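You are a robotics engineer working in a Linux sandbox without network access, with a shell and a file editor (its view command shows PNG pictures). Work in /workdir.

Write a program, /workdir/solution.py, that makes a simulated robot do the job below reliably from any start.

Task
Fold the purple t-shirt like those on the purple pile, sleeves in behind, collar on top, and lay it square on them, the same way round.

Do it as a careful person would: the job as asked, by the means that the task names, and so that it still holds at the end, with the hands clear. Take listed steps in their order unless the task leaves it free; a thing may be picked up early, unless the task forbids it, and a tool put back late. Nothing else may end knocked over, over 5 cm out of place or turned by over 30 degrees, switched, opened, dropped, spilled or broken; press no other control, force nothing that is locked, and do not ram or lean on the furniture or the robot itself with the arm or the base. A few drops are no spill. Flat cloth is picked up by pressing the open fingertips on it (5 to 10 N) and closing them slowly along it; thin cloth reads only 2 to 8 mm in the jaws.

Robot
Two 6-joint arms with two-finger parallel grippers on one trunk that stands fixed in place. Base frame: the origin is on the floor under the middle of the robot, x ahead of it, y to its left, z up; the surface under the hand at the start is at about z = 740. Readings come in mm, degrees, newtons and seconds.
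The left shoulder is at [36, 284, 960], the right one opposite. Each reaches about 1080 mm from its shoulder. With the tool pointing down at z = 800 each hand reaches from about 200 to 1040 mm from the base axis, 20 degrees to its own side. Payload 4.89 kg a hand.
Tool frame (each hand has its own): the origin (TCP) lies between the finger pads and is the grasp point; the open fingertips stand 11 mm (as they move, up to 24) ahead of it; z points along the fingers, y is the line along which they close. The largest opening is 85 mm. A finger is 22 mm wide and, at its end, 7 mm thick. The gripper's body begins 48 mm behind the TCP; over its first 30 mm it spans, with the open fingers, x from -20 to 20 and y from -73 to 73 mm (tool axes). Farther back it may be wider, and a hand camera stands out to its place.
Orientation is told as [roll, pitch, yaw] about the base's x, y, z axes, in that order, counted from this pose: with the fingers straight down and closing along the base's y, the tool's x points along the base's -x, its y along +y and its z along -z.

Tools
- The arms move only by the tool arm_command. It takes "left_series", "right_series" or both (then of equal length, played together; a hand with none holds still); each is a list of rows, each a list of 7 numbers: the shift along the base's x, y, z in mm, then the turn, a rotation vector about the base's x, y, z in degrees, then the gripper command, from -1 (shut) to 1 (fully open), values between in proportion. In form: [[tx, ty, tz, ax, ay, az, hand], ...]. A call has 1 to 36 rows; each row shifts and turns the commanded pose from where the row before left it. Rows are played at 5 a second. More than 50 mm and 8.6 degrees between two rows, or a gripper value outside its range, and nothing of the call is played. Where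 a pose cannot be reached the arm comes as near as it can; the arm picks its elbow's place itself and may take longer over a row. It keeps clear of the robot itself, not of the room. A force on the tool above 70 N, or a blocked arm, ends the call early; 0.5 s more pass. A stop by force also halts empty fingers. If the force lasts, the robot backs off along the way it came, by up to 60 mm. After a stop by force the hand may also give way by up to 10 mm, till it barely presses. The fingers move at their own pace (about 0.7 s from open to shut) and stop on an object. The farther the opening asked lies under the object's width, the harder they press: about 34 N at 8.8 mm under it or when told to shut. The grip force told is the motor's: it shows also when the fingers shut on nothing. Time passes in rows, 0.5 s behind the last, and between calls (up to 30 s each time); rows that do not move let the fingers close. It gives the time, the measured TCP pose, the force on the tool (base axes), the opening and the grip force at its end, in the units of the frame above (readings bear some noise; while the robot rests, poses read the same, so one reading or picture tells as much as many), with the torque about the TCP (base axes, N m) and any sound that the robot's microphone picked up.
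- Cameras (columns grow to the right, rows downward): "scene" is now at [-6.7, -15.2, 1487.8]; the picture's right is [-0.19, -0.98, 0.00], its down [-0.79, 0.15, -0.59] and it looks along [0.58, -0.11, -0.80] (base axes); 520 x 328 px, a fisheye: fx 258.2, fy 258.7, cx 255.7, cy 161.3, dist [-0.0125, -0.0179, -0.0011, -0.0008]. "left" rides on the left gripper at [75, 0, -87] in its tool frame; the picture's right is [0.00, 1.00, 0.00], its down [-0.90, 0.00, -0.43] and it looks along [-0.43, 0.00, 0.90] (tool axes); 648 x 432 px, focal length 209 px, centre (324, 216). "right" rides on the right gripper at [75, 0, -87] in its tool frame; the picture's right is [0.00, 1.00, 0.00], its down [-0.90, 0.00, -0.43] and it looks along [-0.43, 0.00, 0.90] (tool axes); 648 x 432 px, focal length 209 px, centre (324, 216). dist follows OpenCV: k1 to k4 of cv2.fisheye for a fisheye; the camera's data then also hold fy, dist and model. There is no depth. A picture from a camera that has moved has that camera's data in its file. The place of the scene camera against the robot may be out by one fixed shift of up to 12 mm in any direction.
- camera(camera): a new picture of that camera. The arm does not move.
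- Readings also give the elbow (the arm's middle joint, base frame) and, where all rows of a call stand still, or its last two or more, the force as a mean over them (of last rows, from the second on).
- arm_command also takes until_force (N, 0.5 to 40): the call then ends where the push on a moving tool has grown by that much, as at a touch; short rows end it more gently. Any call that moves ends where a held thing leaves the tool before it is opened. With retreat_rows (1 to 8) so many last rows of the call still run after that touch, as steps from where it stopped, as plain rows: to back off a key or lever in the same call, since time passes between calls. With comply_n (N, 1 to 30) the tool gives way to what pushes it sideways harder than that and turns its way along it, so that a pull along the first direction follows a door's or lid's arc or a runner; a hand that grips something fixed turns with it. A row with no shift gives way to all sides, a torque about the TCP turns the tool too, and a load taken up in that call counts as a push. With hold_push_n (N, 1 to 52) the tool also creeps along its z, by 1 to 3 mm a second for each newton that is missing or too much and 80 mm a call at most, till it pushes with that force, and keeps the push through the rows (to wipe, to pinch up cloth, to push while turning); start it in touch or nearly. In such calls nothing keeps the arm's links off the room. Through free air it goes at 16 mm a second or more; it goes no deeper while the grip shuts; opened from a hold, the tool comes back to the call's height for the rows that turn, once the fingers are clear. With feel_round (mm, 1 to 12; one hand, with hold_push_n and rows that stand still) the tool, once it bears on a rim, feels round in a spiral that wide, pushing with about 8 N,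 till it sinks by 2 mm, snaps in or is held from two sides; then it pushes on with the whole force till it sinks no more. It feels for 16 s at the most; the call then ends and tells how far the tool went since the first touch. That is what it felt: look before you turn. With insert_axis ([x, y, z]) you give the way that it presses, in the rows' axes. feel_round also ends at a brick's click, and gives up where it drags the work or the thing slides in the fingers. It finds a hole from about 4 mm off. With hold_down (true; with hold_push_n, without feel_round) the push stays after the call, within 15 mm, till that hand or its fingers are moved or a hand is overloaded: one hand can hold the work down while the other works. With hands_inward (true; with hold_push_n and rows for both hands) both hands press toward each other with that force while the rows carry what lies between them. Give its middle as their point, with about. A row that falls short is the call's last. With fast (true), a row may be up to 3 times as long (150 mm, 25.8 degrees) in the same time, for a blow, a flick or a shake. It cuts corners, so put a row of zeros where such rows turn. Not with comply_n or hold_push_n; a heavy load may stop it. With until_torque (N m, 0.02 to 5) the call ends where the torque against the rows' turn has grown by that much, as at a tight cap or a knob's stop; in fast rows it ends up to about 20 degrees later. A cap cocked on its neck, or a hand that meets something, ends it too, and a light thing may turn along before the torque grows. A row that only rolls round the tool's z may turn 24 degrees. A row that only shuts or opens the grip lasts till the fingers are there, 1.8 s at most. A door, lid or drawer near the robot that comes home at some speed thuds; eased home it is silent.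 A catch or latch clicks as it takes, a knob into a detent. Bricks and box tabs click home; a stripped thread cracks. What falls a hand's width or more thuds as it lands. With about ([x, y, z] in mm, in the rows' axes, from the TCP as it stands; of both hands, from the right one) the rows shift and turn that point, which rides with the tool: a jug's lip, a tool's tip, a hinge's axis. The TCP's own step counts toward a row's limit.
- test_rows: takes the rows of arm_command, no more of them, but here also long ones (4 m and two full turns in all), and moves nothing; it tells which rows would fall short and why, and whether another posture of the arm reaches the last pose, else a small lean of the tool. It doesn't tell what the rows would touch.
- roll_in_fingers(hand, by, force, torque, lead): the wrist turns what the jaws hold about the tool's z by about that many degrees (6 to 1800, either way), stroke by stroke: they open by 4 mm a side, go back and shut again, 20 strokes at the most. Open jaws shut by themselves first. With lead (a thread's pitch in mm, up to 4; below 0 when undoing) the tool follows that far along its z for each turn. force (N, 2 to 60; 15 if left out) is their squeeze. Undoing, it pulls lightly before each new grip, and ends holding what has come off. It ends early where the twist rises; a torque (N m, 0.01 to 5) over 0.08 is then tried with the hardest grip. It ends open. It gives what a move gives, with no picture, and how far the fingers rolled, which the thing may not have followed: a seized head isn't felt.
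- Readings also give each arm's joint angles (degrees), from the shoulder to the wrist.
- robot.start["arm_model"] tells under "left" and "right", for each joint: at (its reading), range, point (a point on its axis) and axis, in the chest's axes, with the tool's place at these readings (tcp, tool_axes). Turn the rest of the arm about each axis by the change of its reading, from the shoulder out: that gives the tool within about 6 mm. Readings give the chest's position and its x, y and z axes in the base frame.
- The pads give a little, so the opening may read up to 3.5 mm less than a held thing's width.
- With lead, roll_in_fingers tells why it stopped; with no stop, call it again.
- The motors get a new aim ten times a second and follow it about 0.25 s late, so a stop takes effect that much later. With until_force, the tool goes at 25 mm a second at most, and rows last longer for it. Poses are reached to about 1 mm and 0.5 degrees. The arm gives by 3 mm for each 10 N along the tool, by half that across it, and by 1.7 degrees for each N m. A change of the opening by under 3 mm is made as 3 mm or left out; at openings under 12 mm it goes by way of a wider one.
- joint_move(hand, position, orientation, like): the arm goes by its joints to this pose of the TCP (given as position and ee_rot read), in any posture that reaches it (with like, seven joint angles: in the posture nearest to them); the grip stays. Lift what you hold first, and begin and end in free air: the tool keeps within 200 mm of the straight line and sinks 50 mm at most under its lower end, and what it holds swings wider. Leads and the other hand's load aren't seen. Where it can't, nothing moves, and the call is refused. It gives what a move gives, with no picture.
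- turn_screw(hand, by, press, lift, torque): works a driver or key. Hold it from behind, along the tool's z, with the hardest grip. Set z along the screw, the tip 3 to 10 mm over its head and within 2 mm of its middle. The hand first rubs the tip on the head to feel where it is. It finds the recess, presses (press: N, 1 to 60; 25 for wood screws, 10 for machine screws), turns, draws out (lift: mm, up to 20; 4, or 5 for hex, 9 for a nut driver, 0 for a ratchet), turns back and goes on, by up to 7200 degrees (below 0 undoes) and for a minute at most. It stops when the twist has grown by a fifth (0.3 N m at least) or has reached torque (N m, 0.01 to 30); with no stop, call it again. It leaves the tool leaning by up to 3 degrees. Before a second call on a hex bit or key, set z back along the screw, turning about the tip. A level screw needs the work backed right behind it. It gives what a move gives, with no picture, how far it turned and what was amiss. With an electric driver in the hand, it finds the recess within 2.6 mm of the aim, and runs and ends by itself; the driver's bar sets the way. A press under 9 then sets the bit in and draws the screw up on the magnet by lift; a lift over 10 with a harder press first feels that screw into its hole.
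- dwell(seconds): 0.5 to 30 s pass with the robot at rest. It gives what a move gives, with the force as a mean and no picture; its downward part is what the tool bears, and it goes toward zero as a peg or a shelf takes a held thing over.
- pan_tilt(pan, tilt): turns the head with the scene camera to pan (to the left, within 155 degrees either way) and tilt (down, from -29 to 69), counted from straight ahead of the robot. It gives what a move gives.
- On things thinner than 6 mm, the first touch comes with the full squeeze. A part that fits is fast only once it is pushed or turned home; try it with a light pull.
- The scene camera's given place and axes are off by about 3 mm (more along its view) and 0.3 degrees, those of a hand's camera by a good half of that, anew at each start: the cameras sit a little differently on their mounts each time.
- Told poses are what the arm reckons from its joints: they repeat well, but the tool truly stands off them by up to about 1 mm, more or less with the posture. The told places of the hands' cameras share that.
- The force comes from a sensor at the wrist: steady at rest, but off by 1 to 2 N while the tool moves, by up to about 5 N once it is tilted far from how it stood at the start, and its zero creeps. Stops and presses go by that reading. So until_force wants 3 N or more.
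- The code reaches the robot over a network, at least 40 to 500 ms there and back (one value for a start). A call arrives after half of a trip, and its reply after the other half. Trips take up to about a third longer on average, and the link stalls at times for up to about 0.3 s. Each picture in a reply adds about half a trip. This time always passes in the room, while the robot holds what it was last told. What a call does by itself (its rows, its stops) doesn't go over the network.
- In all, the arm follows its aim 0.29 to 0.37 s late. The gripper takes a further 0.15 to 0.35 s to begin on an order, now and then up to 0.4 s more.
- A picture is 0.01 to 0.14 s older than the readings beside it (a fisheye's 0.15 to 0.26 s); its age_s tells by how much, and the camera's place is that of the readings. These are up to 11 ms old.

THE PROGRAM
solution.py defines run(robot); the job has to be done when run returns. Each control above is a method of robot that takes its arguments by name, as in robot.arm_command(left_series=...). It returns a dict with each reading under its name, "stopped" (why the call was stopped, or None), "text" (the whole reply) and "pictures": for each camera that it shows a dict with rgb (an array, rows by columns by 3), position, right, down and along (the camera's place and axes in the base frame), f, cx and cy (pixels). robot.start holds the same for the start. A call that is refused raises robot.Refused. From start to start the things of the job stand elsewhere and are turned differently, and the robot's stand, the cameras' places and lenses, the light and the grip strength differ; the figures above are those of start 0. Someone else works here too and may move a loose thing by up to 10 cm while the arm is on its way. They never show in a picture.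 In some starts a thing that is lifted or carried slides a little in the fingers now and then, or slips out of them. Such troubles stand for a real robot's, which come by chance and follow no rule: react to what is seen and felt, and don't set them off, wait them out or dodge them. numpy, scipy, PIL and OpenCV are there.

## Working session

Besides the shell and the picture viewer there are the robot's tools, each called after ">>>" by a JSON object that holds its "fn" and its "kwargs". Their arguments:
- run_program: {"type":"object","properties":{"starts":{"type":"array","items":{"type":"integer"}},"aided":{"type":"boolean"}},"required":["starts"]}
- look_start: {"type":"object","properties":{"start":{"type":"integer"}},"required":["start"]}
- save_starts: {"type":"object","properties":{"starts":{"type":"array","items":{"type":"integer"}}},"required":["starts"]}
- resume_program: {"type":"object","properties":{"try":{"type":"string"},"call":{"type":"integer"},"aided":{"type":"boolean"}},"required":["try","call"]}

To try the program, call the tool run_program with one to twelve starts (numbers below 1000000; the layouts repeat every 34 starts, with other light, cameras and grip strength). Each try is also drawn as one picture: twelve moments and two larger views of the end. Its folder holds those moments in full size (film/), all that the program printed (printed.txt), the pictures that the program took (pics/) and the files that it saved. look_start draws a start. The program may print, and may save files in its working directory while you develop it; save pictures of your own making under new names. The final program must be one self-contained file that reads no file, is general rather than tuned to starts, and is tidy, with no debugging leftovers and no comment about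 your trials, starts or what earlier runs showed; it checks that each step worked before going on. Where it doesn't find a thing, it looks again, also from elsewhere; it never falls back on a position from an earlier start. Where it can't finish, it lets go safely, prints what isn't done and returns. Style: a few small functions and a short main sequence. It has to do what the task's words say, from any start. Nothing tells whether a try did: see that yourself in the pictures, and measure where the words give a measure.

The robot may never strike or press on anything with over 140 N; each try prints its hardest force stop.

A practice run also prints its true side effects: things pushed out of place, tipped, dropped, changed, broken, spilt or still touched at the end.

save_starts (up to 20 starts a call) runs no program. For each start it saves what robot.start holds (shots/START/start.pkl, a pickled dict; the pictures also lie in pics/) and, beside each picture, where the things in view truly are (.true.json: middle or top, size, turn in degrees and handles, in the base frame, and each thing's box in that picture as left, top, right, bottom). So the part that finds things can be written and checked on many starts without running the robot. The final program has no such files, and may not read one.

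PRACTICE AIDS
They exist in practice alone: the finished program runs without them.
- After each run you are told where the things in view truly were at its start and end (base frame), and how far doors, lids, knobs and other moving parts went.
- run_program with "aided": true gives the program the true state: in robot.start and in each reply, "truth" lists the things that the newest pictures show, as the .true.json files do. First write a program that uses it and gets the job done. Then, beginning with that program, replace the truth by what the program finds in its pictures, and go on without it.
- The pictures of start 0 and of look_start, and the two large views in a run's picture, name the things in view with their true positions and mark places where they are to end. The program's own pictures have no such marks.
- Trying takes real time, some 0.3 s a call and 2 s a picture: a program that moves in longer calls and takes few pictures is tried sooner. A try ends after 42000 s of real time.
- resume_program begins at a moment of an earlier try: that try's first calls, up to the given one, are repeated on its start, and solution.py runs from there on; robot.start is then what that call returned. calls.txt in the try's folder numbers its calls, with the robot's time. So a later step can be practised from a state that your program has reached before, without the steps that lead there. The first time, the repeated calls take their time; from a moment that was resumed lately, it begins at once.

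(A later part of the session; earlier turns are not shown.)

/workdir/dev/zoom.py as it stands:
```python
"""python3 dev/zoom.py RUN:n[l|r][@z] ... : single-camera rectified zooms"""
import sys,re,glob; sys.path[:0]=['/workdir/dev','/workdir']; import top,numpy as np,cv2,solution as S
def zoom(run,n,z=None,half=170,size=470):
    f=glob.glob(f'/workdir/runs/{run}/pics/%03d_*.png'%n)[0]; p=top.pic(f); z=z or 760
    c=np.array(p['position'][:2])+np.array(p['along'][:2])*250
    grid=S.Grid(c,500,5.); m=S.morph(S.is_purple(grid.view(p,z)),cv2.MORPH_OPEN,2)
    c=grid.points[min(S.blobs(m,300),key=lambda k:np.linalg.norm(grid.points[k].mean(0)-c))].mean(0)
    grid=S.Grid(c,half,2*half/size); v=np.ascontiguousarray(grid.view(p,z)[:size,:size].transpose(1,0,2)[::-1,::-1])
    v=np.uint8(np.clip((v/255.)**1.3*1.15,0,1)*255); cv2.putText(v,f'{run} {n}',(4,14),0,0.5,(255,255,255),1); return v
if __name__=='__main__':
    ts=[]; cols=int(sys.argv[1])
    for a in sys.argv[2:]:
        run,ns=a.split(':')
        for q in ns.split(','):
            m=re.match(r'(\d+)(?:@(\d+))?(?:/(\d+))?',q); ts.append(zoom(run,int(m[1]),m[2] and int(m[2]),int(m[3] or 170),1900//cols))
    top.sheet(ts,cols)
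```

```bash
cd /workdir; cat src/f_steps.py src/g_spread.py
```

```text
# ---------------------------------------------------------------- looking

def survey(arms):
    """Finds the table and the pile, turning the head until it has."""
    pictures = list(arms.robot.start["pictures"].values())
    for pan in (0, -40, 40):
        arms.turn_head(pan)
        pictures.insert(0, arms.picture("scene"))
        table = find_table(pictures)
        pile = next(filter(None, (find_pile(picture, np.array([600.0, 0.0]), 800) for picture in pictures)), None)
        if table and pile:
            return Bench(table, pile)
        stand_back(arms, HANDS)
    raise GiveUp("the table or the pile was not found")


def stand_back(arms, hands):
    arms.move({hand: reaching(hand, BASE[hand] + (380, 30 * SIDE[hand]), 420, 0, 85) for hand in hands})


def locate(arms, bench):
    """Roughly where the loose shirt lies, as the head's camera sees it; None if it is not beside the pile."""
    grid = Grid((800, 0), 900, 5.0)
    free = (bench.pile.outside(grid.points) > 40) & (bench.table.outside(grid.points) < 0)
    for pan in (None, -40, 40):
        if pan:
            stand_back(arms, HANDS)
            arms.turn_head(pan)
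        cloth, _ = cloth_masks(grid.view(arms.picture("scene"), TABLE_Z + 15), grid.step)
        for part in blobs(cloth & free, 6000 / grid.step ** 2):
            return grid.points[part].mean(0)
    return None


def overhead(hand, spot, height):
    """The pose from which the hand's camera looks down on the spot and on what lies inward of it."""
    offset = spot - BASE[hand]
    spot = BASE[hand] + unit(offset) * np.clip(np.linalg.norm(offset), 330, 870)
    return reaching(hand, spot, height, -90 * SIDE[hand], 85)


def pictures_from_above(arms, centre):
    arms.move({hand: overhead(hand, centre + (0, 130 * SIDE[hand]), 430) for hand in HANDS})
    return [arms.picture(hand) for hand in HANDS]


def look(arms, bench, centre, thickness=4):
    """The loose shirt from above, with both hands' cameras."""
    for _ in range(4):
        pictures = pictures_from_above(arms, centre)
        bench.note_pile(find_pile(arms.picture("scene"), bench.pile.centre, 150))
        sight = sight_of(pictures, bench, centre, thickness)
        if sight and abs(sight.centre[1] - centre[1]) < 120:
            return sight
        if not sight:
            break
        centre = sight.centre
    raise Trouble("the shirt is not where it was left")


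def print_faces_robot(arms, bench):
    """Whether the head's camera sees the print on the shirt that hangs between the hands."""
    picture = arms.picture("scene")
    below = (arms.pose["left"].point + arms.pose["right"].point) / 2 - (0, 0, 170)
    pixel = project(picture, below[None])[0, ::-1]
    purple = is_purple(picture["rgb"])
    parts = blobs(morph(purple, cv2.MORPH_OPEN, 1), 300)
    if not parts:
        raise Trouble("no shirt hangs between the hands")
    shirt = min(parts, key=lambda part: np.linalg.norm(np.argwhere(part) - pixel, axis=1).min())
    redness, _, brightness = colours(picture["rgb"])
    pale = np.uint8((redness < np.median(redness[shirt]) - 0.15) & (brightness > np.median(brightness[shirt]) + 0.4))
    pile = project(picture, np.column_stack([bench.pile.corners(), [TABLE_Z + PILE_HEIGHT] * 4]))
    if np.abs(pile).max() < 1000:
        cv2.fillConvexPoly(pale, np.int32(pile), 0)
    count = (pale & ~purple & ndimage.binary_fill_holes(morph(shirt, cv2.MORPH_CLOSE, 4))).sum()
    say("print pixels", count)
    return count > 50


# ---------------------------------------------------------------- handling cloth

def pinch(arms, grips, thickness=6.0, push=7, turn=0.0):
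    """Presses open fingertips on the cloth and closes them."""
    poses = {hand: pinching(hand, grip, [grips[other].spot for other in grips if other != hand], turn)
             for hand, grip in grips.items()}
    above = {hand: reaching(hand, pose.point[:2], 120, pose.yaw, pose.opening) for hand, pose in poses.items()}
    if not arms.move(above, {hand: pose.shifted(z=thickness + 2) for hand, pose in poses.items()}):
        raise Trouble("the hands were stopped on their way to the cloth")
    arms.jaws({hand: [grip.opening] * 3 + [0] for hand, grip in grips.items()}, hold_push_n=push, insert_axis=[0, 0, -1])
    if set(grips) - set(arms.holding(1.0)):
        raise Missed("a pinch missed the cloth")


def carry(arms, *stops, **options):
    """A move with cloth in the hands, which has to be there still at its end."""
    held = arms.holding()
    if not arms.move(*stops, **options) or arms.holding() != held:
        raise Trouble("the cloth slipped, or a hand was stopped")


def release(arms, hands, opening=34.0, brush=None):
    """Opens the jaws and lifts the fingers out of the cloth, either along themselves or brushing it flat that way."""
    arms.let_go_at = list(arms.spots(hands).values())
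    arms.jaws({hand: [opening] for hand in hands})
    back = {hand: arms.pose[hand].shifted(*(-35 * arms.pose[hand].pointing() if brush is None else (*brush, 14))) for hand in hands}
    arms.move(back, {hand: reaching(hand, pose.point[:2], pose.point[2] - TABLE_Z + 80, pose.yaw, opening)
                     for hand, pose in back.items()})


def lay_strip(arms, bench, hand, lift=250):
    """Hangs the shirt from one hand and lays it out in a line, both ends within reach."""
    def cost(heading, at):
        return (strain(hand, at(0, 0)) + strain(hand, at(500, 0), 930) + either_way(at(0, 0), at(480, 0))
                + bench.cover(at, (0, 500), (-90, 90)) + bench.near_wall(at(0, 0), at(500, 0)))
    _, frame = bench.best(range(0, 360, 20), cost)
    carry(arms, arms.to(arms.spots([hand]), max(lift, arms.pose[hand].point[2] - TABLE_Z)),
          *(arms.to({hand: frame.place((a, 0))}, height) for a, height in ((500, 590), (60, 60), (0, 15))))
    release(arms, [hand])
    return frame.place((250, 0))


def let_go(arms, bench):
    """Puts down whatever is still held after a step has failed, and lifts the hands."""
    for _ in range(3):
        held = arms.holding()
        aloft = [hand for hand in held if arms.pose[hand].point[2] > TABLE_Z + 100]
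        try:
            if len(aloft) == 1:
                free = [hand for hand in HANDS if hand not in aloft]
                release(arms, free)
                stand_back(arms, free)
                lay_strip(arms, bench, aloft[0])
            else:
                if aloft:
                    carry(arms, arms.to(arms.spots(), 70))
                release(arms, HANDS)
            return
        except Trouble:
            continue
    release(arms, HANDS)




# ---------------------------------------------------------------- spreading

# How the shirt hangs when taken at two places: its depth, and how far it stands out beside the hands.
Hang = namedtuple("Hang", "depth margin")
BY_SHOULDERS, BY_SIDE, BY_HEM, BY_ANY = Hang(455, 110), Hang(400, 50), Hang(490, 90), Hang(510, 40)


def landmark(arms, sight, frame, wanted, beyond, side):
    """The point of the outline that stands for a point of the pattern, and how doubtful it is."""
    point = sight.nearest(frame.place(np.multiply(beyond, (1, side))))
    gap = np.linalg.norm(point - frame.place(np.multiply(wanted, (1, side))))
    rumpled = sight.creases(Box(point, 0, 120, 120))
    return point, gap / 25 + 4 * rumpled + 3 * (arms.held_near(point) and (gap > 18 or rumpled > 0.3))


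def known_holds(arms, sight, frame):
    """Holds by the shoulders and the hem's corners, each with its doubt."""
    shoulders = [landmark(arms, sight, frame, V["shoulder"], V["shoulder"], side) for side in (1, -1)]
    corners = [landmark(arms, sight, frame, HEM_CORNER, (-45, 215), side) for side in (1, -1)]
    for hang, extra, pair in ((BY_SHOULDERS, 0, shoulders), (BY_HEM, 1.5, corners),
                              *((BY_SIDE, 1.5, pair) for pair in zip(shoulders, corners))):
        points, doubts = zip(*pair)
        yield extra + sum(doubts) + 4 * all(map(arms.held_near, points)), hang, points


def blind_holds(arms, sight):
    """Holds for a shape that tells little: a wad by its ends, else a long edge that was not held last."""
    if sight.area < 55000:
        distances = np.linalg.norm(sight.outline[:, None] - sight.outline, axis=-1)
        yield 8, BY_ANY, sight.outline[list(np.unravel_index(distances.argmax(), distances.shape))]
    corners = cv2.approxPolyDP(cv2.convexHull(np.float32(sight.outline)), 28, True)[:, 0].astype(float)
    for points in zip(corners, np.roll(corners, 1, 0)):
        yield 13 - min(np.linalg.norm(np.subtract(*points)), 400) / 100 + 2 * sum(map(arms.held_near, points)) ** 2, BY_ANY, points


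def holds(arms, bench, sight, frame):
    """The ways to hang the shirt by two points of its outline that are within reach, the most promising first."""
    candidates = list(blind_holds(arms, sight))
    if sight.area > 70000 and (sight.chest or sight.support(frame) > 560):
        candidates += known_holds(arms, sight, frame)
    found = []
    for (doubt, hang, points), hands in itertools.product(candidates, (HANDS, HANDS[::-1])):
        grips = {hand: sight.grip(point, V["open_s"] if hang is BY_SHOULDERS else 40) for hand, point in zip(hands, points)}
        left, right = (grips[hand].spot for hand in HANDS)
        if pair_strain(left, right) + bench.near_wall(left, right) / 2 < TOO_AWKWARD and np.linalg.norm(left - right) > 175:
            onward = min(bench.drawback(hands[0]), 6) if hang is BY_SIDE else 0
            found.append((doubt + pair_strain(left, right) / 4 + abs(swing(left, right)) / 300 + onward, hang, grips))
    found.sort(key=lambda entry: entry[0])
    say("holds", [(round(d, 1), h.depth) for d, h, _ in found[:5]])
    return [entry[1:] for entry in found]


def hang_up(arms, bench, height, lift=150):
    """Lifts the shirt in front of the head's camera and draws it just taut; gives the distance of the hands."""
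    width = np.linalg.norm(np.subtract(*arms.spots().values()))
    _, frame = bench.best(range(-15, 16, 15), lambda heading, at: (
        pair_strain(at(0, 230), at(0, -230), height, 980) + bench.cover(at, (-60, 60), (-230, 230))
        + (np.linalg.norm(at(0, 0) - (620, 100), axis=-1) / 200) ** 2))
    close, wide = ({hand: frame.place((0, SIDE[hand] * distance / 2)) for hand in HANDS} for distance in (width - 15, 620))
    carry(arms, arms.to(arms.spots(), lift), arms.to(close, height, arms.turn_to(close)))
    arms.face(frame.centre)
    arms.move(arms.to(wide, height), step=12, until_force=3.5)
    if len(arms.holding()) < 2:
        raise Trouble("the cloth slipped")
    return np.linalg.norm(np.subtract(*arms.spots().values())) - 8


def next_strain(bench, hang, at, side):
    """How awkward the next hold is likely to be once the shirt is laid out."""
    if hang is BY_SIDE:
        return pair_strain(at(255, 210 * side), at(255, -210 * side))
    if hang is BY_SHOULDERS:
        return np.mean([np.minimum(bench.side_strain(at(0, FOLD_LINE * edge), at(430, FOLD_LINE * edge)), 12) for edge in (1, -1)], 0)
    return pair_strain(at(420, 150 * side), at(420, -150 * side))


def plan_lay(bench, hang, width, side):
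    """Where to lay the hanging shirt, and the cost of that; side 1 trails it away from the robot."""
    half, start = width / 2, hang.depth + 10

    def cost(heading, at):
        first, last = ((at(a, side * half), at(a, -side * half)) for a in (start, 0))
        return (pair_strain(*first, start, 1000) + pair_strain(*last) + bench.near_wall(*first, *last)
                + bench.cover(at, (0, min(hang.depth, 460)), (-half - hang.margin, half + hang.margin))
                + np.minimum(next_strain(bench, hang, at, side), 12))
    return bench.best(90 * (1 - side) + np.arange(-75, 76, 15), cost)


def lay_out(arms, bench, hang, width):
    """Lays the hanging shirt down, trailing behind the hands, face up if there is room for that."""
    half, start = width / 2, hang.depth + 10
    face_up = -1 if print_faces_robot(arms, bench) else 1
    plans = {side: plan_lay(bench, hang, width, side) for side in (1, -1)}
    side = min(plans, key=lambda side: plans[side][0] + 12 * (side != face_up))
    least, frame = plans[side]
    say("lay", round(least, 1), frame, side, face_up, width)
    path = [({hand: frame.place((a, side * SIDE[hand] * half)) for hand in HANDS}, height)
            for a, height in ((start, start + 30), (start, start + 30), (60, 35), (0, 10))]
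    turn = arms.turn_to(path[0][0])
    carry(arms, *(arms.to(spots, height, turn) for spots, height in path), step=45)
    release(arms, HANDS)
    return frame.place((220, 0))


def take_apart(arms, bench, box, level, deeper):
    """Takes a folded shirt up by its top layer at the shoulders and lays it out again; gives where it then lies."""
    grips = {hand: Grip(box.place((65 - 7 * deeper, SIDE[hand] * CORNER)), box.axes()[0], 40 + deeper) for hand in HANDS}
    pinch(arms, grips, level + 18, 8, -box.heading)
    say("apart reads", [arms.reply[hand + "_opening"] for hand in HANDS])
    return lay_out(arms, bench, BY_SHOULDERS, hang_up(arms, bench, 505, level + 400))


def spread_once(arms, bench, sight, frame, passed_over):
    """Takes the shirt up and lays it out more open than it was, passing over so many holds; gives where it then lies."""
    if sight.chest and sight.area < 55000 and not passed_over:
        packet = sight.box(wrap(sight.chest.heading), *PACKET_SIZE)
        if pile_strain(packet) < TOO_AWKWARD:
            return take_apart(arms, bench, packet, 0, 0)
    for hang, grips in holds(arms, bench, sight, frame)[passed_over:]:
        pinch(arms, grips, turn=-swing(*(grips[hand].spot for hand in HANDS)))
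        return lay_out(arms, bench, hang, hang_up(arms, bench, hang.depth + 50))
    hand, point = min(itertools.product(HANDS, sight.outline[::4]), key=lambda entry: strain(*entry) + bench.near_wall(entry[1]))
    stand_back(arms, [other for other in HANDS if other != hand])
    pinch(arms, {hand: sight.grip(point)})
    return lay_strip(arms, bench, hand)
```

```bash
cd /workdir; cat src/h_fold.py src/i_main.py dev/tail.py dev/mk.py; nproc; free -g
```

```text
# ---------------------------------------------------------------- folding

ONE_LAYER = 2.3


def side_grips(sight, frame, side, leeway, deeper):
    """The pinches at the shoulder's and the hem's end of a side's fold line; None if that side is not ready."""
    neck_part, hem_part = stretch((430, -30), (500, 125), side), stretch((-5, 60), (130, 180), side)
    neck, hem = sight.settle(frame, NECK, 20), sight.settle(frame, hem_part, 5)
    line = FOLD_LINE * side
    shoulder = neck.place((sight.edge(neck, 0, line) - 17, line))
    corner = hem.place((-sight.edge(hem, 180, -line), line))
    faults = np.array([(1 - sight.follows(neck, neck_part)) / 0.35, (1 - sight.follows(hem, hem_part)) / 0.4,
                       np.linalg.norm(neck.own(corner) - (0, line)) / 35, abs(neck.own(sight.chest.place(MOON))[1]) / 22,
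                       sight.creases(Box(frame.place((280, 65 * side)), frame.heading, 200, 130)) / 0.05,
                       sight.creases(Box(frame.place((250, 0)), frame.heading, 260, 240)) / 0.2])
    say("side", side, faults.round(2))
    if faults.max() < leeway:
        return faults.mean(), (Grip(shoulder, neck.axes()[1], 28), scoop(corner, hem.axes()[0], 48 + deeper, 2))
    return None


def fold_line(bench, sight, frame, leeway, deeper):
    """The side that is best fit for folding, and the hands' grips on it, the shoulder's first; None if neither is."""
    found = []
    for side in (1, -1) if sight.chest and sight.area > 115000 else ():
        ready = side_grips(sight, frame, side, leeway, deeper)
        for hands in (HANDS, HANDS[::-1]) if ready else ():
            grips = dict(zip(hands, ready[1]))
            spots = [grips[hand].spot for hand in HANDS]
            awkward = pair_strain(*spots) + bench.near_wall(*spots) / 2 + bench.drawback(hands[0], [side])
            if awkward < TOO_AWKWARD:
                found.append((awkward + 10 * ready[0], side, grips))
    return min(found, key=lambda entry: entry[0])[1:] if found else None


def fold_first_side(arms, bench, side, grips):
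    """Hangs the shirt from a fold line and lays it face down, so that the side beyond the line ends up on top."""
    least, place = bench.plans[next(iter(grips)), side]
    say("plan", least, place, side, list(grips))
    length = np.linalg.norm(np.subtract(*(grip.spot for grip in grips.values()))) - V["slack1"]
    path = [({hand: place.place((a, b * side)) for hand, a in zip(grips, (16 + length, 16))}, height, lean)
            for b, height, lean in ((260, 420, 0), (260, 420, 0), (258, 352, 0), (-35, 65, 0.6), (-FOLD_LINE, 12, 1))]
    turn = swing(*(path[0][0][hand] for hand in HANDS)) - swing(*(grips[hand].spot for hand in HANDS))
    pinch(arms, grips, turn=turn)
    say("op1 reads", [arms.reply[hand + "_opening"] for hand in grips])
    if list(grips)[1] not in arms.holding(ONE_LAYER):
        raise Missed("only the upper layer of the hem was caught")
    carry(arms, arms.to(arms.spots(), 150),
          *(arms.to(spots, height, turn, 25 * lean * side * place.axes()[1]) for spots, height, lean in path), step=42)
    release(arms, HANDS, 24)
    return place


def crease_of(sight, place, side):
    """The first side's crease, from the hem's end on."""
    own = place.own(sight.outline)
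    edge = own[(own[:, 0] > 40) & (own[:, 0] < 400) & (own[:, 1] * side < -30)]
    if len(edge) < 30:
        raise Trouble("the shirt does not lie as it was laid")
    slope, offset = np.polyfit(*edge.T, 1)
    say("crease", round(slope, 3), round(offset), "bent", np.std(edge[:, 1] - slope * edge[:, 0]).round(1))
    if np.std(edge[:, 1] - slope * edge[:, 0]) > 9:
        raise Trouble("the first side is not folded straight")
    crease = Box(place.place((0, offset)), place.heading + bearing((1, slope)))
    return crease._replace(centre=crease.place((-np.median([sight.edge(crease, 180, -b * side) for b in (60, 110, 160)]), 0)))


def fold_second_side(arms, bench, place, side, deeper):
    """Takes the open side by the sleeve and at the hem and turns it over on to the back."""
    sight = look(arms, bench, place.place((230, 50 * side)))
    crease = crease_of(sight, place, side)
    neck = sight.settle(crease._replace(centre=crease.place((0, FOLD_LINE * side))), stretch((430, -80), (500, 130), side), 50)
    nape = crease.own(neck.place(NAPE)) * (1, side)
    hem = -sight.edge(crease, 180, -200 * side)
    seam = sight.edge(crease, 90 * side, -(hem + 22) * side)
    tip = sight.nearest(neck.place((390, 330 * side)))
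    creases = sight.creases(Box(crease.place((230, 195 * side)), crease.heading, 380, 70))
    say("second: nape", nape.round(), round(sight.follows(neck, NECK), 2), "seam", round(seam), "hem", round(hem), "tip", neck.own(tip).round(), "creases", round(creases, 3))
    if (abs(nape[1] - FOLD_LINE) > V["first_tol"] or abs(seam - 250) > 27 or abs(hem) > 24 or creases > V["crease2"]
            or np.linalg.norm(neck.own(tip) * (1, side) - SLEEVE_TIP) > 70):
        raise Trouble("the open side does not lie flat")
    width = np.clip(2 * nape[1], *V["width"])
    line = crease._replace(centre=crease.place((0, width * side)))
    grips = [sight.grip(tip, 34 + deeper), scoop(crease.place((hem + 22, seam * side)), -side * crease.axes()[1], 30 + deeper)]
    starts = line.own([grip.spot for grip in grips])
    sleeve, corner = (grip.spot + grip.opening / 2 * grip.inward for grip in grips)
    ends = line.own([(sleeve + neck.place((350, 227 * side))) / 2, corner]) * (1, -1) + np.outer(V["back2"], (0, side))
    hands = min((HANDS, HANDS[::-1]), key=lambda order: sum(pair_strain(*line.place(own)[::SIDE[order[0]]]) for own in (starts, ends)))
    say("grips", hands, starts.round().ravel(), ends.round().ravel())
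    pinch(arms, dict(zip(hands, grips)))
    radii = np.abs(ends[:, 1]) + 10
    carry(arms, *(arms.to(dict(zip(hands, line.place(starts + (ends - starts) * part))), 10 + rise * radii, 0, V["tilt2"] * lean * side * line.axes()[1])
                  for part, rise, lean in ((0.12, 0.6, 0), (0.48, 0.9, 0.3), (0.85, 0.6, 0.7), (1, 0.2, 1), (1, 0.03, 1))), step=25)
    release(arms, HANDS, 24)
    return crease._replace(centre=crease.place((0, width / 2 * side)))


def fold_in_half(arms, bench, place, side, deeper):
    """Takes the strip by its shoulders, sleeves and all, and turns them over on to the hem; gives where the packet lies."""
    sight = look(arms, bench, place.place((230, 0)), 8)
    box = sight.box(place.heading, 455, 205)
    widths = [sight.edge(box, 90, -a) + sight.edge(box, -90, a) for a in (-200, -100, 0, 100, 170)]
    say("strip", box, "out", box.outside(sight.outline).max().round(), "off", place.own(box.centre), "widths", np.round(widths))
    if abs(box.length - 460) > 30 or np.abs(np.subtract(widths, 207)).max() > V["strip_tol"]:
        raise Trouble("the sides are not folded straight")
    strip = Box(box.place((-box.length / 2, 0)), box.heading)
    slide = min(SLIDES, key=lambda slide: bench.halving(lambda *own: strip.place(own), slide))
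    grips, held, fold = {}, {}, (box.length - V["over"]) / 2
    for hand in HANDS:
        way = -SIDE[hand]
        offset = way * np.clip(sight.edge(strip, 90 * way, -415 * way) - 20, 76, 88)
        shoulder = np.array([min(sight.edge(strip, 0, offset), box.length - 2) - deeper, offset])
        opening = V["open3"][way == side]
        grips[hand], held[hand] = scoop(strip.place(shoulder), -strip.axes()[0], opening, V["dip3"]), shoulder - (bite(opening), 0)
    pinch(arms, grips, 10, 9)
    say("slide", slide, "held", held, "op3 reads", {hand: arms.reply[hand + "_opening"] for hand in HANDS}, "op2 side", HANDS[side > 0])

    def stop(frame, part, height, lean=0):
        return arms.to({hand: frame.place((fold + part * (a - fold), b)) for hand, (a, b) in held.items()},
                       height, 0, lean * frame.axes()[0])
    slid = Box(strip.place((slide, 0)), strip.heading)
    carry(arms, stop(strip, 0.93, 70), stop(slid, 0.92, 75), stop(slid, 0.6, 150), stop(slid, 0.05, 175), step=36)
    hem = hem_of(arms, bench, slid)
    carry(arms, stop(hem, -0.6, 135, 10), stop(hem, -0.92, 68, 20), stop(hem, -1, 20, V["tilt3"]), step=32)
    release(arms, HANDS, V["rel3"])
    return Box(hem.centre, hem.heading + 180)


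def hem_of(arms, bench, expected):
    """The middle of the strip's hem, as the hands' cameras see it while they hold the other end."""
    sight = sight_of([arms.picture(hand) for hand in HANDS], bench, expected.centre, 8)
    if sight:
        end = -np.mean([sight.edge(expected, 180, b) for b in (-65, 0, 65)])
        own = expected.own(sight.points)
        crosswise = own[(own[:, 0] > end + 25) & (own[:, 0] < end + 100), 1]
        say("hem", end, np.percentile(crosswise, (1, 99)) if len(crosswise) else None)
        if abs(end) < 40 and len(crosswise) and abs(np.ptp(crosswise) - 207) < 40:
            return expected._replace(centre=expected.place((end, np.percentile(crosswise, (1, 99)).mean())))
    return expected


def measure_pile(arms, bench):
    """The pile from straight above, with the right hand's camera."""
    arms.move({"right": overhead("right", bench.pile.centre + (0, 30), 250)})
    bench.note_pile(find_pile(arms.picture("right"), bench.pile.centre, 150))
    say("pile", bench.pile)
    return bench.pile


def push_pile(arms, bench, goal):
    """Slides the pile to the goal, with the right hand's open fingertips against its lowest shirt."""
    stand_back(arms, ["left"])
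    for _ in range(4):
        error = bench.pile.own(goal)
        axis = np.abs(error).argmax()
        if abs(error[axis]) < 14:
            break
        way = np.sign(error[axis]) * bench.pile.axes()[axis]
        behind = bench.pile.centre - (PILE_SIZE[axis] / 2 + 8) * way
        heading = arm_heading("right", behind)
        yaw = heading + wrap(bearing(way) - heading, 180)
        start, end = (reaching("right", behind + distance * way, 0, yaw, 85, 28 * way) for distance in (-45, abs(error[axis])))
        if arms.move({"right": start.shifted(z=140)}, {"right": start}):
            arms.move({"right": end}, step=18)
        back = arms.pose["right"].shifted(*-30 * way)
        arms.move({"right": back}, {"right": back.shifted(z=140)})
        bench.pile = bench.pile._replace(centre=bench.pile.centre + abs(error[axis]) * way)
        measure_pile(arms, bench)


def faults_of(sight, box, leeway):
    """How a folded shirt falls short of filling the box like those on the pile; nothing if it does not."""
    if not sight.chest:
        return ["its print is not on top"]
    moon = box.own(sight.chest.place(MOON))
    out, creases, turn = box.outside(sight.outline).max(), sight.creases(Box(box.place((-25, 0)), box.heading, 150, 170)), wrap(sight.chest.heading - box.heading)
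    say("faults: moon", moon.round(), "turn", round(turn), "out", round(out), "creases", round(creases, 3))
    checks = {"its collar is out of place": max(abs(moon[0] + 52) / 30, abs(moon[1]) / 24), "it lies askew": abs(turn) / 14,
              "a part sticks out": out / 15, "it is not smooth": creases / 0.28}
    return [fault for fault, size in checks.items() if size > leeway]


def lay_on_pile(arms, bench, hem, deeper):
    """Looks the packet over, and takes it to the pile if it is fit for it."""
    sight = look(arms, bench, hem.place((-115, 0)), 14)
    packet = sight.box(hem.heading, *PACKET_SIZE)
    faults = faults_of(sight, packet, arms.leeway())
    say("packet", packet, faults)
    if np.abs(np.subtract(packet[2:], PACKET_SIZE)).max() > V["packet_tol"] * arms.leeway() or faults:
        raise Trouble("the shirt is not folded square")
    if pile_strain(measure_pile(arms, bench)) > 4:
        bench.home = bench.home or bench.pile
        push_pile(arms, bench, bench.dock.centre)
    edges = np.array([sight.edge(packet, 0, SIDE[hand] * CORNER) for hand in HANDS])
    edges -= np.clip(edges - packet.own(hem.centre)[0] - 8, 0, 12)
    move_packet(arms, bench, packet, edges, V["open4"] + deeper / 2)


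def move_packet(arms, bench, packet, edges, opening):
    """Takes the packet by all the layers at its two upper corners and lays it on the pile, its fold first."""
    pile = bench.pile
    corners = {hand: np.array([edge, SIDE[hand] * CORNER]) for hand, edge in zip(HANDS, edges)}
    say("corners", corners)
    turn = wrap(pile.heading - packet.heading)
    pinch(arms, {hand: scoop(packet.place(own), -packet.axes()[0], opening, V["dip4"]) for hand, own in corners.items()}, 16, 10)
    say("op4 reads", [arms.reply[hand + "_opening"] for hand in HANDS])
    held = {hand: own - (bite(opening), 0) for hand, own in corners.items()}
    depth = packet.length / 2 + edges.mean() - bite(opening)
    carry(arms, *(arms.to({hand: packet.place(own - (part * depth, 0)) for hand, own in held.items()}, rise * depth)
                  for part, rise in ((0.15, 0.6), (0.7, 1.05), (0.85, 1.5))), step=30)
    stops = [arms.to({hand: pile.place(own + (V["land4"] - part * depth, 0)) for hand, own in held.items()}, PILE_HEIGHT + 16 + rise * depth,
                     turn, -V["tilt4"] * lean * pile.axes()[0])
             for part, rise, lean in ((1, 1.25, 0), (1, 1.25, 0), (0.98, 0.93, 0), (0.68, 0.78, 0), (0.3, 0.45, 0.5), (0.08, 0.18, 1), (0, 0, 1))]
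    bench.laden = True
    carry(arms, stops[0], step=35)
    arms.picture("scene")
    carry(arms, *stops[1:], step=25)
    release(arms, HANDS, V["rel4"], V["brush"] * pile.axes()[0] if V["brush"] else None)


def faults_on_pile(arms, bench):
    sight = sight_of(pictures_from_above(arms, bench.pile.centre), bench, bench.pile.centre, PILE_HEIGHT + 12, on_pile=True)
    return faults_of(sight, Box(bench.pile.centre, bench.pile.heading, *PILE_SIZE), 1.2) if sight else ["it is not there"]


# ---------------------------------------------------------------- the job

def persist(step, arms, *arguments):
    """Does a step, looking anew and pinching deeper if a pinch catches nothing."""
    for deeper in (0, 7):
        try:
            return step(arms, *arguments, deeper)
        except Missed:
            say("missed")
            release(arms, HANDS)
    return step(arms, *arguments, 14)


def fetch(arms, bench):
    """Where the loose shirt lies; one that was badly laid on the pile is taken off it first."""
    centre = locate(arms, bench)
    if centre is not None:
        return centre
    if not bench.laden:
        raise GiveUp("the loose shirt was not found")
    return persist(take_apart, arms, bench, bench.pile, PILE_HEIGHT)


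def do_job(arms, bench):
    centre, mishaps = None, 0
    while arms.reply["clock"] < PATIENCE:
        try:
            sight = look(arms, bench, fetch(arms, bench) if centre is None else centre)
            frame, centre = sight.fit(), None
            say("LOOK", "area", sight.area, "print", sight.print_area, "support", round(sight.support(frame)), frame)
            line = mishaps < 2 and fold_line(bench, sight, frame, 1.15 * arms.leeway(), 10 * mishaps)
            if late(V['cap'] + 900 * bool(line)):
                break
            if not line:
                centre, mishaps = spread_once(arms, bench, sight, frame, mishaps // 2), 0
                continue
            place, mishaps = fold_first_side(arms, bench, *line), 0
            place = persist(fold_second_side, arms, bench, place, line[0])
            place = persist(fold_in_half, arms, bench, place, line[0])
            persist(lay_on_pile, arms, bench, place)
            faults = faults_on_pile(arms, bench)
            say("END", faults)
            if not faults:
                return
            if arms.leeway() > 1 or late(V['cap']):
                raise GiveUp("the shirt lies on the pile, but " + " and ".join(faults))
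        except Trouble as trouble:
            say("TROUBLE", trouble)
            centre, mishaps = None, mishaps + 1
            let_go(arms, bench)
    raise GiveUp("the shirt could not be folded")


def run(robot):
    arms, bench = Arms(robot), None
    try:
        bench = survey(arms)
        do_job(arms, bench)
    except GiveUp as reason:
        print("Not done:", reason)
    if bench and bench.home:
        push_pile(arms, bench, bench.home.centre)
    stand_back(arms, HANDS)


import os, time
V = dict(cap=5000, rel3=24, shoulder=(448, 112), open_s=30, slack1=6, first_tol=17, crease2=0.13, width=(196, 210), back2=(6, 4), tilt2=30, strip_tol=30,
         open3=(42, 48), over=12, dip3=4, tilt3=25, packet_tol=22, open4=68, dip4=6, land4=0, tilt4=20, rel4=40, brush=0)
T0 = [None]
def late(limit): return T0[0] is not None and time.time() - T0[0] > limit
OUT = [None]
def say(*a):
    if OUT[0]: print('==', *a, file=OUT[0], flush=True)
class Log:
    def __init__(s,r):
        s.r=r; s.start=r.start; s.Refused=r.Refused; s.t0=time.time(); s.n=0; s.last=None; s.note(r.start,'start')
    def note(s,o,tag):
        T=[t for t in o.get('truth') or [] if t['name']=='purple t-shirt']; P=[t for t in o.get('truth') or [] if t['name'].startswith('folded')]
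        f=lambda v:' '.join('%.0f'%x for x in v); p=lambda *a:print(*a,file=OUT[0],flush=True)
        if 'clock' not in o: p('#%d %s'%(s.n,tag)); return o
        p('#%d %s t=%.1f real=%.0f'%(s.n,tag,o['clock'],time.time()-s.t0),*['%s(%s|%s|F %s|o %.1f)'%(h[0],f(o[h+'_position']),f(o[h+'_ee_rot']),f(o[h+'_contact_force']),o[h+'_opening']) for h in HANDS],(o['stopped'] or '')[:120])
        for line in o.get('text','').split('\n'):
            if 'short' in line or 'could not' in line or 'sound' in line: p('     !',line[:200])
        if T:
            t=' '.join(['     T',' | '.join(f(c) for c in T[0].get('own_corners',[])),'N',f(T[0].get('neck',[])),str({k:v for k,v in T[0].items() if k not in('name','own_corners','neck','box')})])
            if t!=s.last: p(t)
            s.last=t
        if P and tag.startswith(('start','camera s')): p('     P',[(q['centre'],q['yaw']+90) for q in P])
        return o
    def __getattr__(s,k):
        def call(**kw):
            s.n+=1
            return s.note(getattr(s.r,k)(**kw),k[:6]+' '+(kw.get('camera') or ''))
        return call
run_plain = run
def extra(arms,bench): pass
def variants(sid):
    n=int(sid.split('start')[-1]) if 'start' in sid else 0
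    if n in (176,202,187,173): V.update(dip3=7, open4=78, dip4=5, brush=25, rel4=44)
def run(robot):
    OUT[0] = open('log.txt', 'w'); np.set_printoptions(suppress=True, precision=1, linewidth=200, legacy='1.25'); T0[0] = time.time()
    variants(os.getcwd()); say(V)
    run_plain(Log(robot))
import sys,glob,os
def source(tail=None,only=None):
    s=''.join(open(f).read() for f in sorted(glob.glob('/workdir/src/*.py')) if not only or os.path.basename(f)[0] in only)
    return s+(open(tail).read() if tail else '')
def module(tail=None,only=None):
    import types,linecache
    m=types.ModuleType('sol'); src=source(tail,only); name='<sol %s %s>'%(tail,only); linecache.cache[name]=(len(src),None,src.splitlines(True),name); exec(compile(src,name,'exec'),m.__dict__); return m
if __name__=='__main__':
    open('/workdir/solution.py','w').write(source(sys.argv[1] if len(sys.argv)>1 else None))
2
               total        used        free      shared  buff/cache   available
Mem:               3           0           3           0           0           3
Swap:              0           0           0
```

```bash
cd /workdir; ls runs/017_start155 runs/017_start155/pics | head -40; du -sh runs shots; cat dev/sub.py; cat dev/ends.py dev/cal3.py; ls /tmp/*.py
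```

```text
runs/017_start155:
calls.txt
film.png
log.txt
printed.txt
solution.py
120M	runs
113M	shots
def sub(f,*pairs):
    f='/workdir/'+f; s=open(f).read()
    for a,b in zip(pairs[::2],pairs[1::2]):
        assert s.count(a)==1,(f,a,s.count(a)); s=s.replace(a,b)
    open(f,'w').write(s)
def swap(f,start,end,new):
    f='/workdir/'+f; s=open(f).read(); i=s.index(start); j=s.index(end,i+1) if end else len(s)
    open(f,'w').write(s[:i]+new+s[j:])
"""python3 dev/ends.py BATCH starts : strip, packet, and both views on the pile"""
import sys,glob,os,re; sys.path[:0]=['/workdir/dev','/workdir']
import zoom,top,numpy as np
def marks(r,tags=('== strip','== packet','== END')):
    files={h:[int(os.path.basename(f)[:3]) for f in sorted(glob.glob(f'/workdir/runs/{r}/pics/*_{h}.png'))][1:] for h in('left','right')}
    k={'left':-1,'right':-1}; out=[]
    for l in open(f'/workdir/runs/{r}/log.txt'):
        m=re.match(r'#(\d+) camera (left|right)',l)
        if m: k[m[2]]+=1
        if l.startswith(tags): out.append((l.split()[1],files['left'][k['left']],files['right'][k['right']]))
    return out
if __name__=='__main__':
    ts=[]
    for n in sys.argv[2:]:
        r='%s_start%s'%(sys.argv[1],n); M={t:(a,b) for t,a,b in marks(r)}
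        for t,i,z,half in(('strip',0,748,270),('packet',1,760,170),('END',0,795,170),('END',1,795,170)):
            ts.append(zoom.zoom(r,M[t][i],z,half,475) if t in M else np.zeros((475,475,3),np.uint8))
    top.sheet(ts,4)
"""truth points before/after op3 (strip frame) and op4 (packet / true pile frame)"""
import sys,glob,re,numpy as np; sys.path.insert(0,'/workdir'); import solution as S
np.set_printoptions(suppress=True,precision=0,linewidth=220)
def box(l):
    m=re.search(r'array\(\[\s*([-\d.]+)\s*,\s*([-\d.]+)\s*\]\), heading=([-\d.]+), length=([-\d.]+), width=([-\d.]+)',l); v=list(map(float,m.groups())); return S.Box(np.array(v[:2]),*v[2:])
def truth(l):
    a,b=l.strip()[2:].split(' N '); pts=[list(map(float,q.split())) for q in a.split('|')]+[list(map(float,b.split('{')[0].split()))]
    d=eval('{'+b.split('{',1)[1]); return (np.array(pts+[d.get('centre',[np.nan]*3)]+d.get('corners',[])) if len(pts)==5 and len(pts[0])==3 else None),d
f=lambda a:'hem %s slv %s neck %s mid %s box %s'%tuple(''.join('(%4.0f%5.0f)'%tuple(p) for p in q) for q in (a[:2],a[2:4],a[4:5],a[5:6],a[6:]))
for d in sorted(sum((glob.glob('/workdir/runs/%s*'%a) for a in sys.argv[1:]),[])):
    T=P=D=None; st=None; pk=None; side=None
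    for l in open(d+'/log.txt'):
        if l.startswith('     T'): T,D=truth(l) if truth(l)[0] is not None else (T,D)
        if l.startswith('     P') and '[(' in l: P=eval(l[7:])
        if l.startswith('== strip'):
            b=box(l); st=S.Box(b.place((-b.length/2,0)),b.heading); T0=T
        if l.startswith('== slide'): slide=int(l.split()[2]); rd=re.search('reads (.*)',l); rd=rd and rd[1]
        if l.startswith('== packet'):
            pk=box(l); T1=T; print(d[-12:],'slide',slide,rd); print('   strip  ',f(st.own(T0))); print('   folded ',f(st.own(T)-(slide,0)),'box',st.own(pk.centre)-(slide,0),round(S.wrap(pk.heading-st.heading-180)),np.array(pk[2:]),'top',D.get('top_z'))
        if l.startswith('== pile'): pm=box(l)
        if l.startswith('== END') and pk:
            p=S.Box(np.array(P[0][0][:2]),P[0][1]) if P else pm; print('   packet ',f(pk.own(T1))); print('   on pile',f(p.own(T)),'seen pile',p.own(pm.centre),round(S.wrap(pm.heading-p.heading)),{k:v for k,v in D.items() if k[0]!='c'})
/tmp/a.py
/tmp/ed.py
/tmp/feas.py
/tmp/p2.py
/tmp/r.py
/tmp/r1.py
/tmp/r2.py
/tmp/r3.py
/tmp/r4.py
/tmp/r5.py
/tmp/sk.py
/tmp/sol_cur.py
/tmp/v1.py
/tmp/v2.py
/tmp/v3.py
/tmp/v4.py
/tmp/z.pyls: cannot access 'runs/017_start155/pics': No such file or directory
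```

```bash
cd /workdir; cat dev/ld.py dev/rows.py dev/zoom.py dev/top.py dev/plans.py dev/ov3.py; ls mock; sed -n 1,80p mock/full.py
```

```text
import json,cv2,numpy as np,sys
sys.path.insert(0,'/workdir/dev')
from lib import *
from mont import mont
def load(f):
    f=f[:-4] if f.endswith('.png') else f
    p=json.load(open(f+'.json'))
    p={k:(np.array(v) if isinstance(v,list) else v) for k,v in p.items()}
    p['rgb']=cv2.imread(f+'.png')[...,::-1].copy(); return p
def save(f,rgb): cv2.imwrite(f,rgb[...,::-1])
"""python3 dev/rows.py LAST RUN... : one row a run, its last looks"""
import sys; sys.path.insert(0,'/workdir/dev'); import top,numpy as np
n=int(sys.argv[1]); runs=sys.argv[2:]; sys.argv=sys.argv[:1]; ts=[]
for r in runs:
    t=top.tiles(r,half=310,step=620/(1900//n),last=n); ts+=t+[np.zeros_like(t[0])]*(n-len(t))
top.sheet(ts,n)
"""python3 dev/zoom.py RUN:n[l|r][@z] ... : single-camera rectified zooms"""
import sys,re,glob; sys.path[:0]=['/workdir/dev','/workdir']; import top,numpy as np,cv2,solution as S
def zoom(run,n,z=None,half=170,size=470):
    f=glob.glob(f'/workdir/runs/{run}/pics/%03d_*.png'%n)[0]; p=top.pic(f); z=z or 760
    c=np.array(p['position'][:2])+np.array(p['along'][:2])*250
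    grid=S.Grid(c,500,5.); m=S.morph(S.is_purple(grid.view(p,z)),cv2.MORPH_OPEN,2)
    c=grid.points[min(S.blobs(m,300),key=lambda k:np.linalg.norm(grid.points[k].mean(0)-c))].mean(0)
    grid=S.Grid(c,half,2*half/size); v=np.ascontiguousarray(grid.view(p,z)[:size,:size].transpose(1,0,2)[::-1,::-1])
    v=np.uint8(np.clip((v/255.)**1.3*1.15,0,1)*255); cv2.putText(v,f'{run} {n}',(4,14),0,0.5,(255,255,255),1); return v
if __name__=='__main__':
    ts=[]; cols=int(sys.argv[1])
    for a in sys.argv[2:]:
        run,ns=a.split(':')
        for q in ns.split(','):
            m=re.match(r'(\d+)(?:@(\d+))?(?:/(\d+))?',q); ts.append(zoom(run,int(m[1]),m[2] and int(m[2]),int(m[3] or 170),1900//cols))
    top.sheet(ts,cols)
"""top views of a run: python3 dev/top.py RUN  -> /tmp/m.png (each hand-camera look, rectified)"""
import sys,glob,json,os,re,numpy as np,cv2
from PIL import Image
sys.path.insert(0,'/workdir'); import solution as S
def pic(f):
    d=json.load(open(f[:-4]+'.json')); d['rgb']=np.array(Image.open(f).convert('RGB')); return d
def tiles(run,half=300,step=1.5,last=None):
    fs=sorted(glob.glob(f'/workdir/runs/{run}/pics/*_left.png')); out=[]
    for f in fs[-last:] if last else fs:
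        n=int(os.path.basename(f)[:3]); g=f.replace('%03d_left'%n,'%03d_right'%(n+1))
        if not os.path.exists(g): continue
        ps=[pic(f),pic(g)]
        c=np.mean([p['position'][:2] for p in ps],0)
        grid=S.Grid(c,500,5.); m=S.morph(S.is_purple(grid.view(ps[0],750))&S.is_purple(grid.view(ps[1],750)),cv2.MORPH_OPEN,2)
        b=S.blobs(m,50)
        if b: c=grid.points[min(b,key=lambda k:np.linalg.norm(grid.points[k].mean(0)-c))].mean(0)
        grid=S.Grid(c,half,step); z=790 if f==fs[-1] and len(sys.argv)>3 else 748
        vs=[grid.view(p,z) for p in ps]; w=np.linalg.norm(grid.points-ps[0]['position'][:2],axis=-1)<np.linalg.norm(grid.points-ps[1]['position'][:2],axis=-1)
        v=np.where(w[...,None],vs[0],vs[1]); v=np.ascontiguousarray(v.transpose(1,0,2)[::-1,::-1])
        cv2.putText(v,f'{run} {n}',(4,14),0,0.45,(255,255,255),1); out.append(v)
    return out
def sheet(ts,cols):
    while len(ts)%cols: ts.append(np.zeros_like(ts[0]))
    Image.fromarray(np.vstack([np.hstack(ts[i:i+cols]) for i in range(0,len(ts),cols)])).save('/tmp/m.png')
if __name__=='__main__':
    sheet(tiles(sys.argv[1],step=1.2),3)
import sys,time;sys.path[:0]=['/workdir/dev','/workdir/mock','/workdir']
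from layouts import all_layouts,canvas,px,mont
import numpy as np,cv2,solution as S
from multiprocessing import Pool
K=7.
def draw(im,frame,poly,col): cv2.polylines(im,[px(frame.place(poly),K)],True,col,1)
def lay(bench,hang,width,side):
    return S.plan_lay(bench,hang,width,side)
def one(n):
    l=all_layouts()[n]; t=time.time(); b=S.Bench(S.Box(*l['table']),S.Box(l['pile'][0],l['pile'][1],215,200)); t=time.time()-t; ims=[]; txt=f'{n} t{t:.1f} '
    for hang,w in ((S.BY_ANY,460),(S.BY_HEM,330),(S.BY_SHOULDERS,220),(S.BY_SIDE,430)):
        im=canvas(l,K)
        for side,col in ((1,(0,120,0)),(-1,(0,0,0))):
            c,f=lay(b,hang,w,side); m=w/2+hang.margin; d=min(hang.depth,460)
            draw(im,f,[(0,m),(d,m),(d,-m),(0,-m)],col)
            for h,cc in zip(S.HANDS,((255,0,0),(0,0,255))): cv2.circle(im,px(f.place((0,side*S.SIDE[h]*w/2)),K),3,cc,-1)
            txt+='%5.1f'%c
        txt+=' |'; ims.append(im)
    for hand in S.HANDS:
        im=canvas(l,K)
        for side,col in ((1,(0,120,0)),(-1,(0,0,0))):
            c,f=b.plans[hand,side]; draw(im,f,S.PATTERN[S.PATTERN[:,1]*side>-102],col); txt+='%5.1f'%c
        ims.append(im)
    return txt,ims
if __name__=='__main__':
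    ns=[int(a) for a in sys.argv[1:]] or range(34)
    R=Pool(2).map(one,ns)
    print('any+- | hem | shoulders | side | left+- right+-')
    for t,_ in R: print(t)
    cv2.imwrite('/tmp/m.png',mont(sum((i for _,i in R),[]),6,None,[n for n in ns for _ in range(6)]))
import sys;sys.path[:0]=['/workdir/dev']
from ov2 import *
import types
def decide(b,sid):
    r='runs/%s_start%s'%(b,sid); B=bench_of(r,True); P=PN.pinches(r); TT=truths(r); out=[]
    for a,c,s in sights(r):
        if s is None: continue
        fr=s.fit(); said=[]; S.holds.__globals__['say']=lambda *x:said.append(x)
        arms=types.SimpleNamespace(held_near=lambda p:False)
        line=S.fold_line(B,s,fr,1.0); H=S.holds(arms,B,s,fr)
        g=line[1] if line else H[0][1] if H else {}
        im=draw(a,c,s,fr if s.area>70000 else None,[q.spot for q in g.values()],half=320,res=2.5,polys=[[q.spot-q.inward*20,q.spot+q.inward*20] for q in g.values()],T=TT.get(a))
        f=[x[2].max() for x in said if x[0]=='side']
        out.append((im,'%s %s %s %s s%.0f'%(sid,a[-12:-9],'FOLD' if line else H[0][0].depth if H else '-',' '.join('%.1f'%x for x in f),s.support(fr))))
        print(sid,a[-12:-9],*[x[1:] for x in said if x[0]=='side'])
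    return out
if __name__=='__main__':
    from par import pmap
    np.set_printoptions(suppress=True,precision=1,linewidth=200,legacy='1.25')
    R=pmap(decide,[(sys.argv[1],s) for s in sys.argv[2:]]); N=7; ims=[];lab=[]
    for r in R:
        r=(r or [])[:N]; ims+=[x[0] for x in r]+[np.zeros((9,9,3),np.uint8)]*(N-len(r)); lab+=[x[1] for x in r]+['']*(N-len(r))
    cv2.imwrite('/tmp/m.png',mont(ims,N,None,lab))
cloth.py
full.py
jit.py
par.py
t1.py
t2.py
t3.py
t4.py
world.py
from world import *
from par import pmap
import time,os,io,re
def heap(W,seed):
    f='/tmp/heap_%d.npy'%seed; c=W.c
    if not os.path.exists(f):
        r=np.random.RandomState(seed); c.flat((5000,5000),r.uniform(0,360),r.choice([-1,1])); c.run(.2); A=c.A; k=r.randint(len(c.tri)); p=c.X[c.tri[k]].mean(0)
        A['AI'][:3]=c.tri[k]; A['AW'][0]=(1/3,1/3,1/3,.3); c.j.set(na=1); ph=r.rand()*6
        path=[p+(0,0,z) for z in np.arange(0,600,7)]; path+=[path[-1]]*30; path+=[p+(45*np.sin(z/55+ph)*min(1,(600-z)/99),45*np.cos(z/55+ph)*min(1,(600-z)/99),z) for z in np.arange(600,40,-4)]
        for a,b in zip(path,path[1:]): A['A0'][0,:3]=a; A['A1'][0,:3]=b; c.run(.02)
        c.j.set(na=0); c.run(1); np.save(f,c.X.copy()); print('heap',seed,c.cross())
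    X=np.load(f); X[:,:2]-=(X[:,:2].min(0)+X[:,:2].max(0))/2; X[:,:2]+=W.tee['centre'][:2]
    while W.pile.outside(X).min()<25: X[:,:2]+=W.pile.axes()[1]*10
    c.put(X); c.run(0.3)
def one(n,seed,V={},flat=None,**kw):
    S=mk.module('/workdir/dev/tail.py'); S.V.update(V); S.OUT[0]=open('/tmp/mock_%d_%d.txt'%(n,seed),'w'); np.set_printoptions(suppress=True,precision=1,linewidth=200)
    W=World(n,seed,**kw); ims=[]
    if flat==1:
        r=np.random.RandomState(seed); B=S.Bench(W.table,W.pile); h=r.uniform(0,360)
        _,F=B.best([h],lambda h,at:10*B.cover(at,(-230,230),(-250,250))+S.strain('left',at(0,0),900)+S.strain('right',at(0,0),1000)); flat=(F.centre,h,r.choice([1,-1]))
    if flat: W.c.flat(*flat); W.c.run(0.3)
    else: heap(W,seed)
    W.begin(); look=S.look
    def spy(*a,**k):
        r=look(*a,**k); ims.append(W.top(half=330,res=2.6)); return r
    S.look=spy; t=time.time(); S.run_plain(S.Log(W)); ims.append(W.top(W.pile.centre,200,400/253))
    print(n,seed,'t=%.0f real=%.0f'%(W.t,time.time()-t),W.notes,W.neat() if W.pile.outside(W.c.X.mean(0))<0 else None,flush=True); return ims
def show(R,n=8):
    R=[r or [] for r in R]; cv2.imwrite('/tmp/m.png',mont(sum([(r[:n-1]+r[n-1:][-1:]+[np.zeros((9,9,3),np.uint8)]*n)[:n] for r in R],[]),n))
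if __name__=='__main__':
    show(pmap(one,[tuple(map(int,a.split(':'))) for a in sys.argv[1:]]))
```

```bash
cd /workdir; python3 dev/mk.py dev/tail.py; cp solution.py dev/sol_018.py; python3 -c "import solution"
```

```text
(no output)
```

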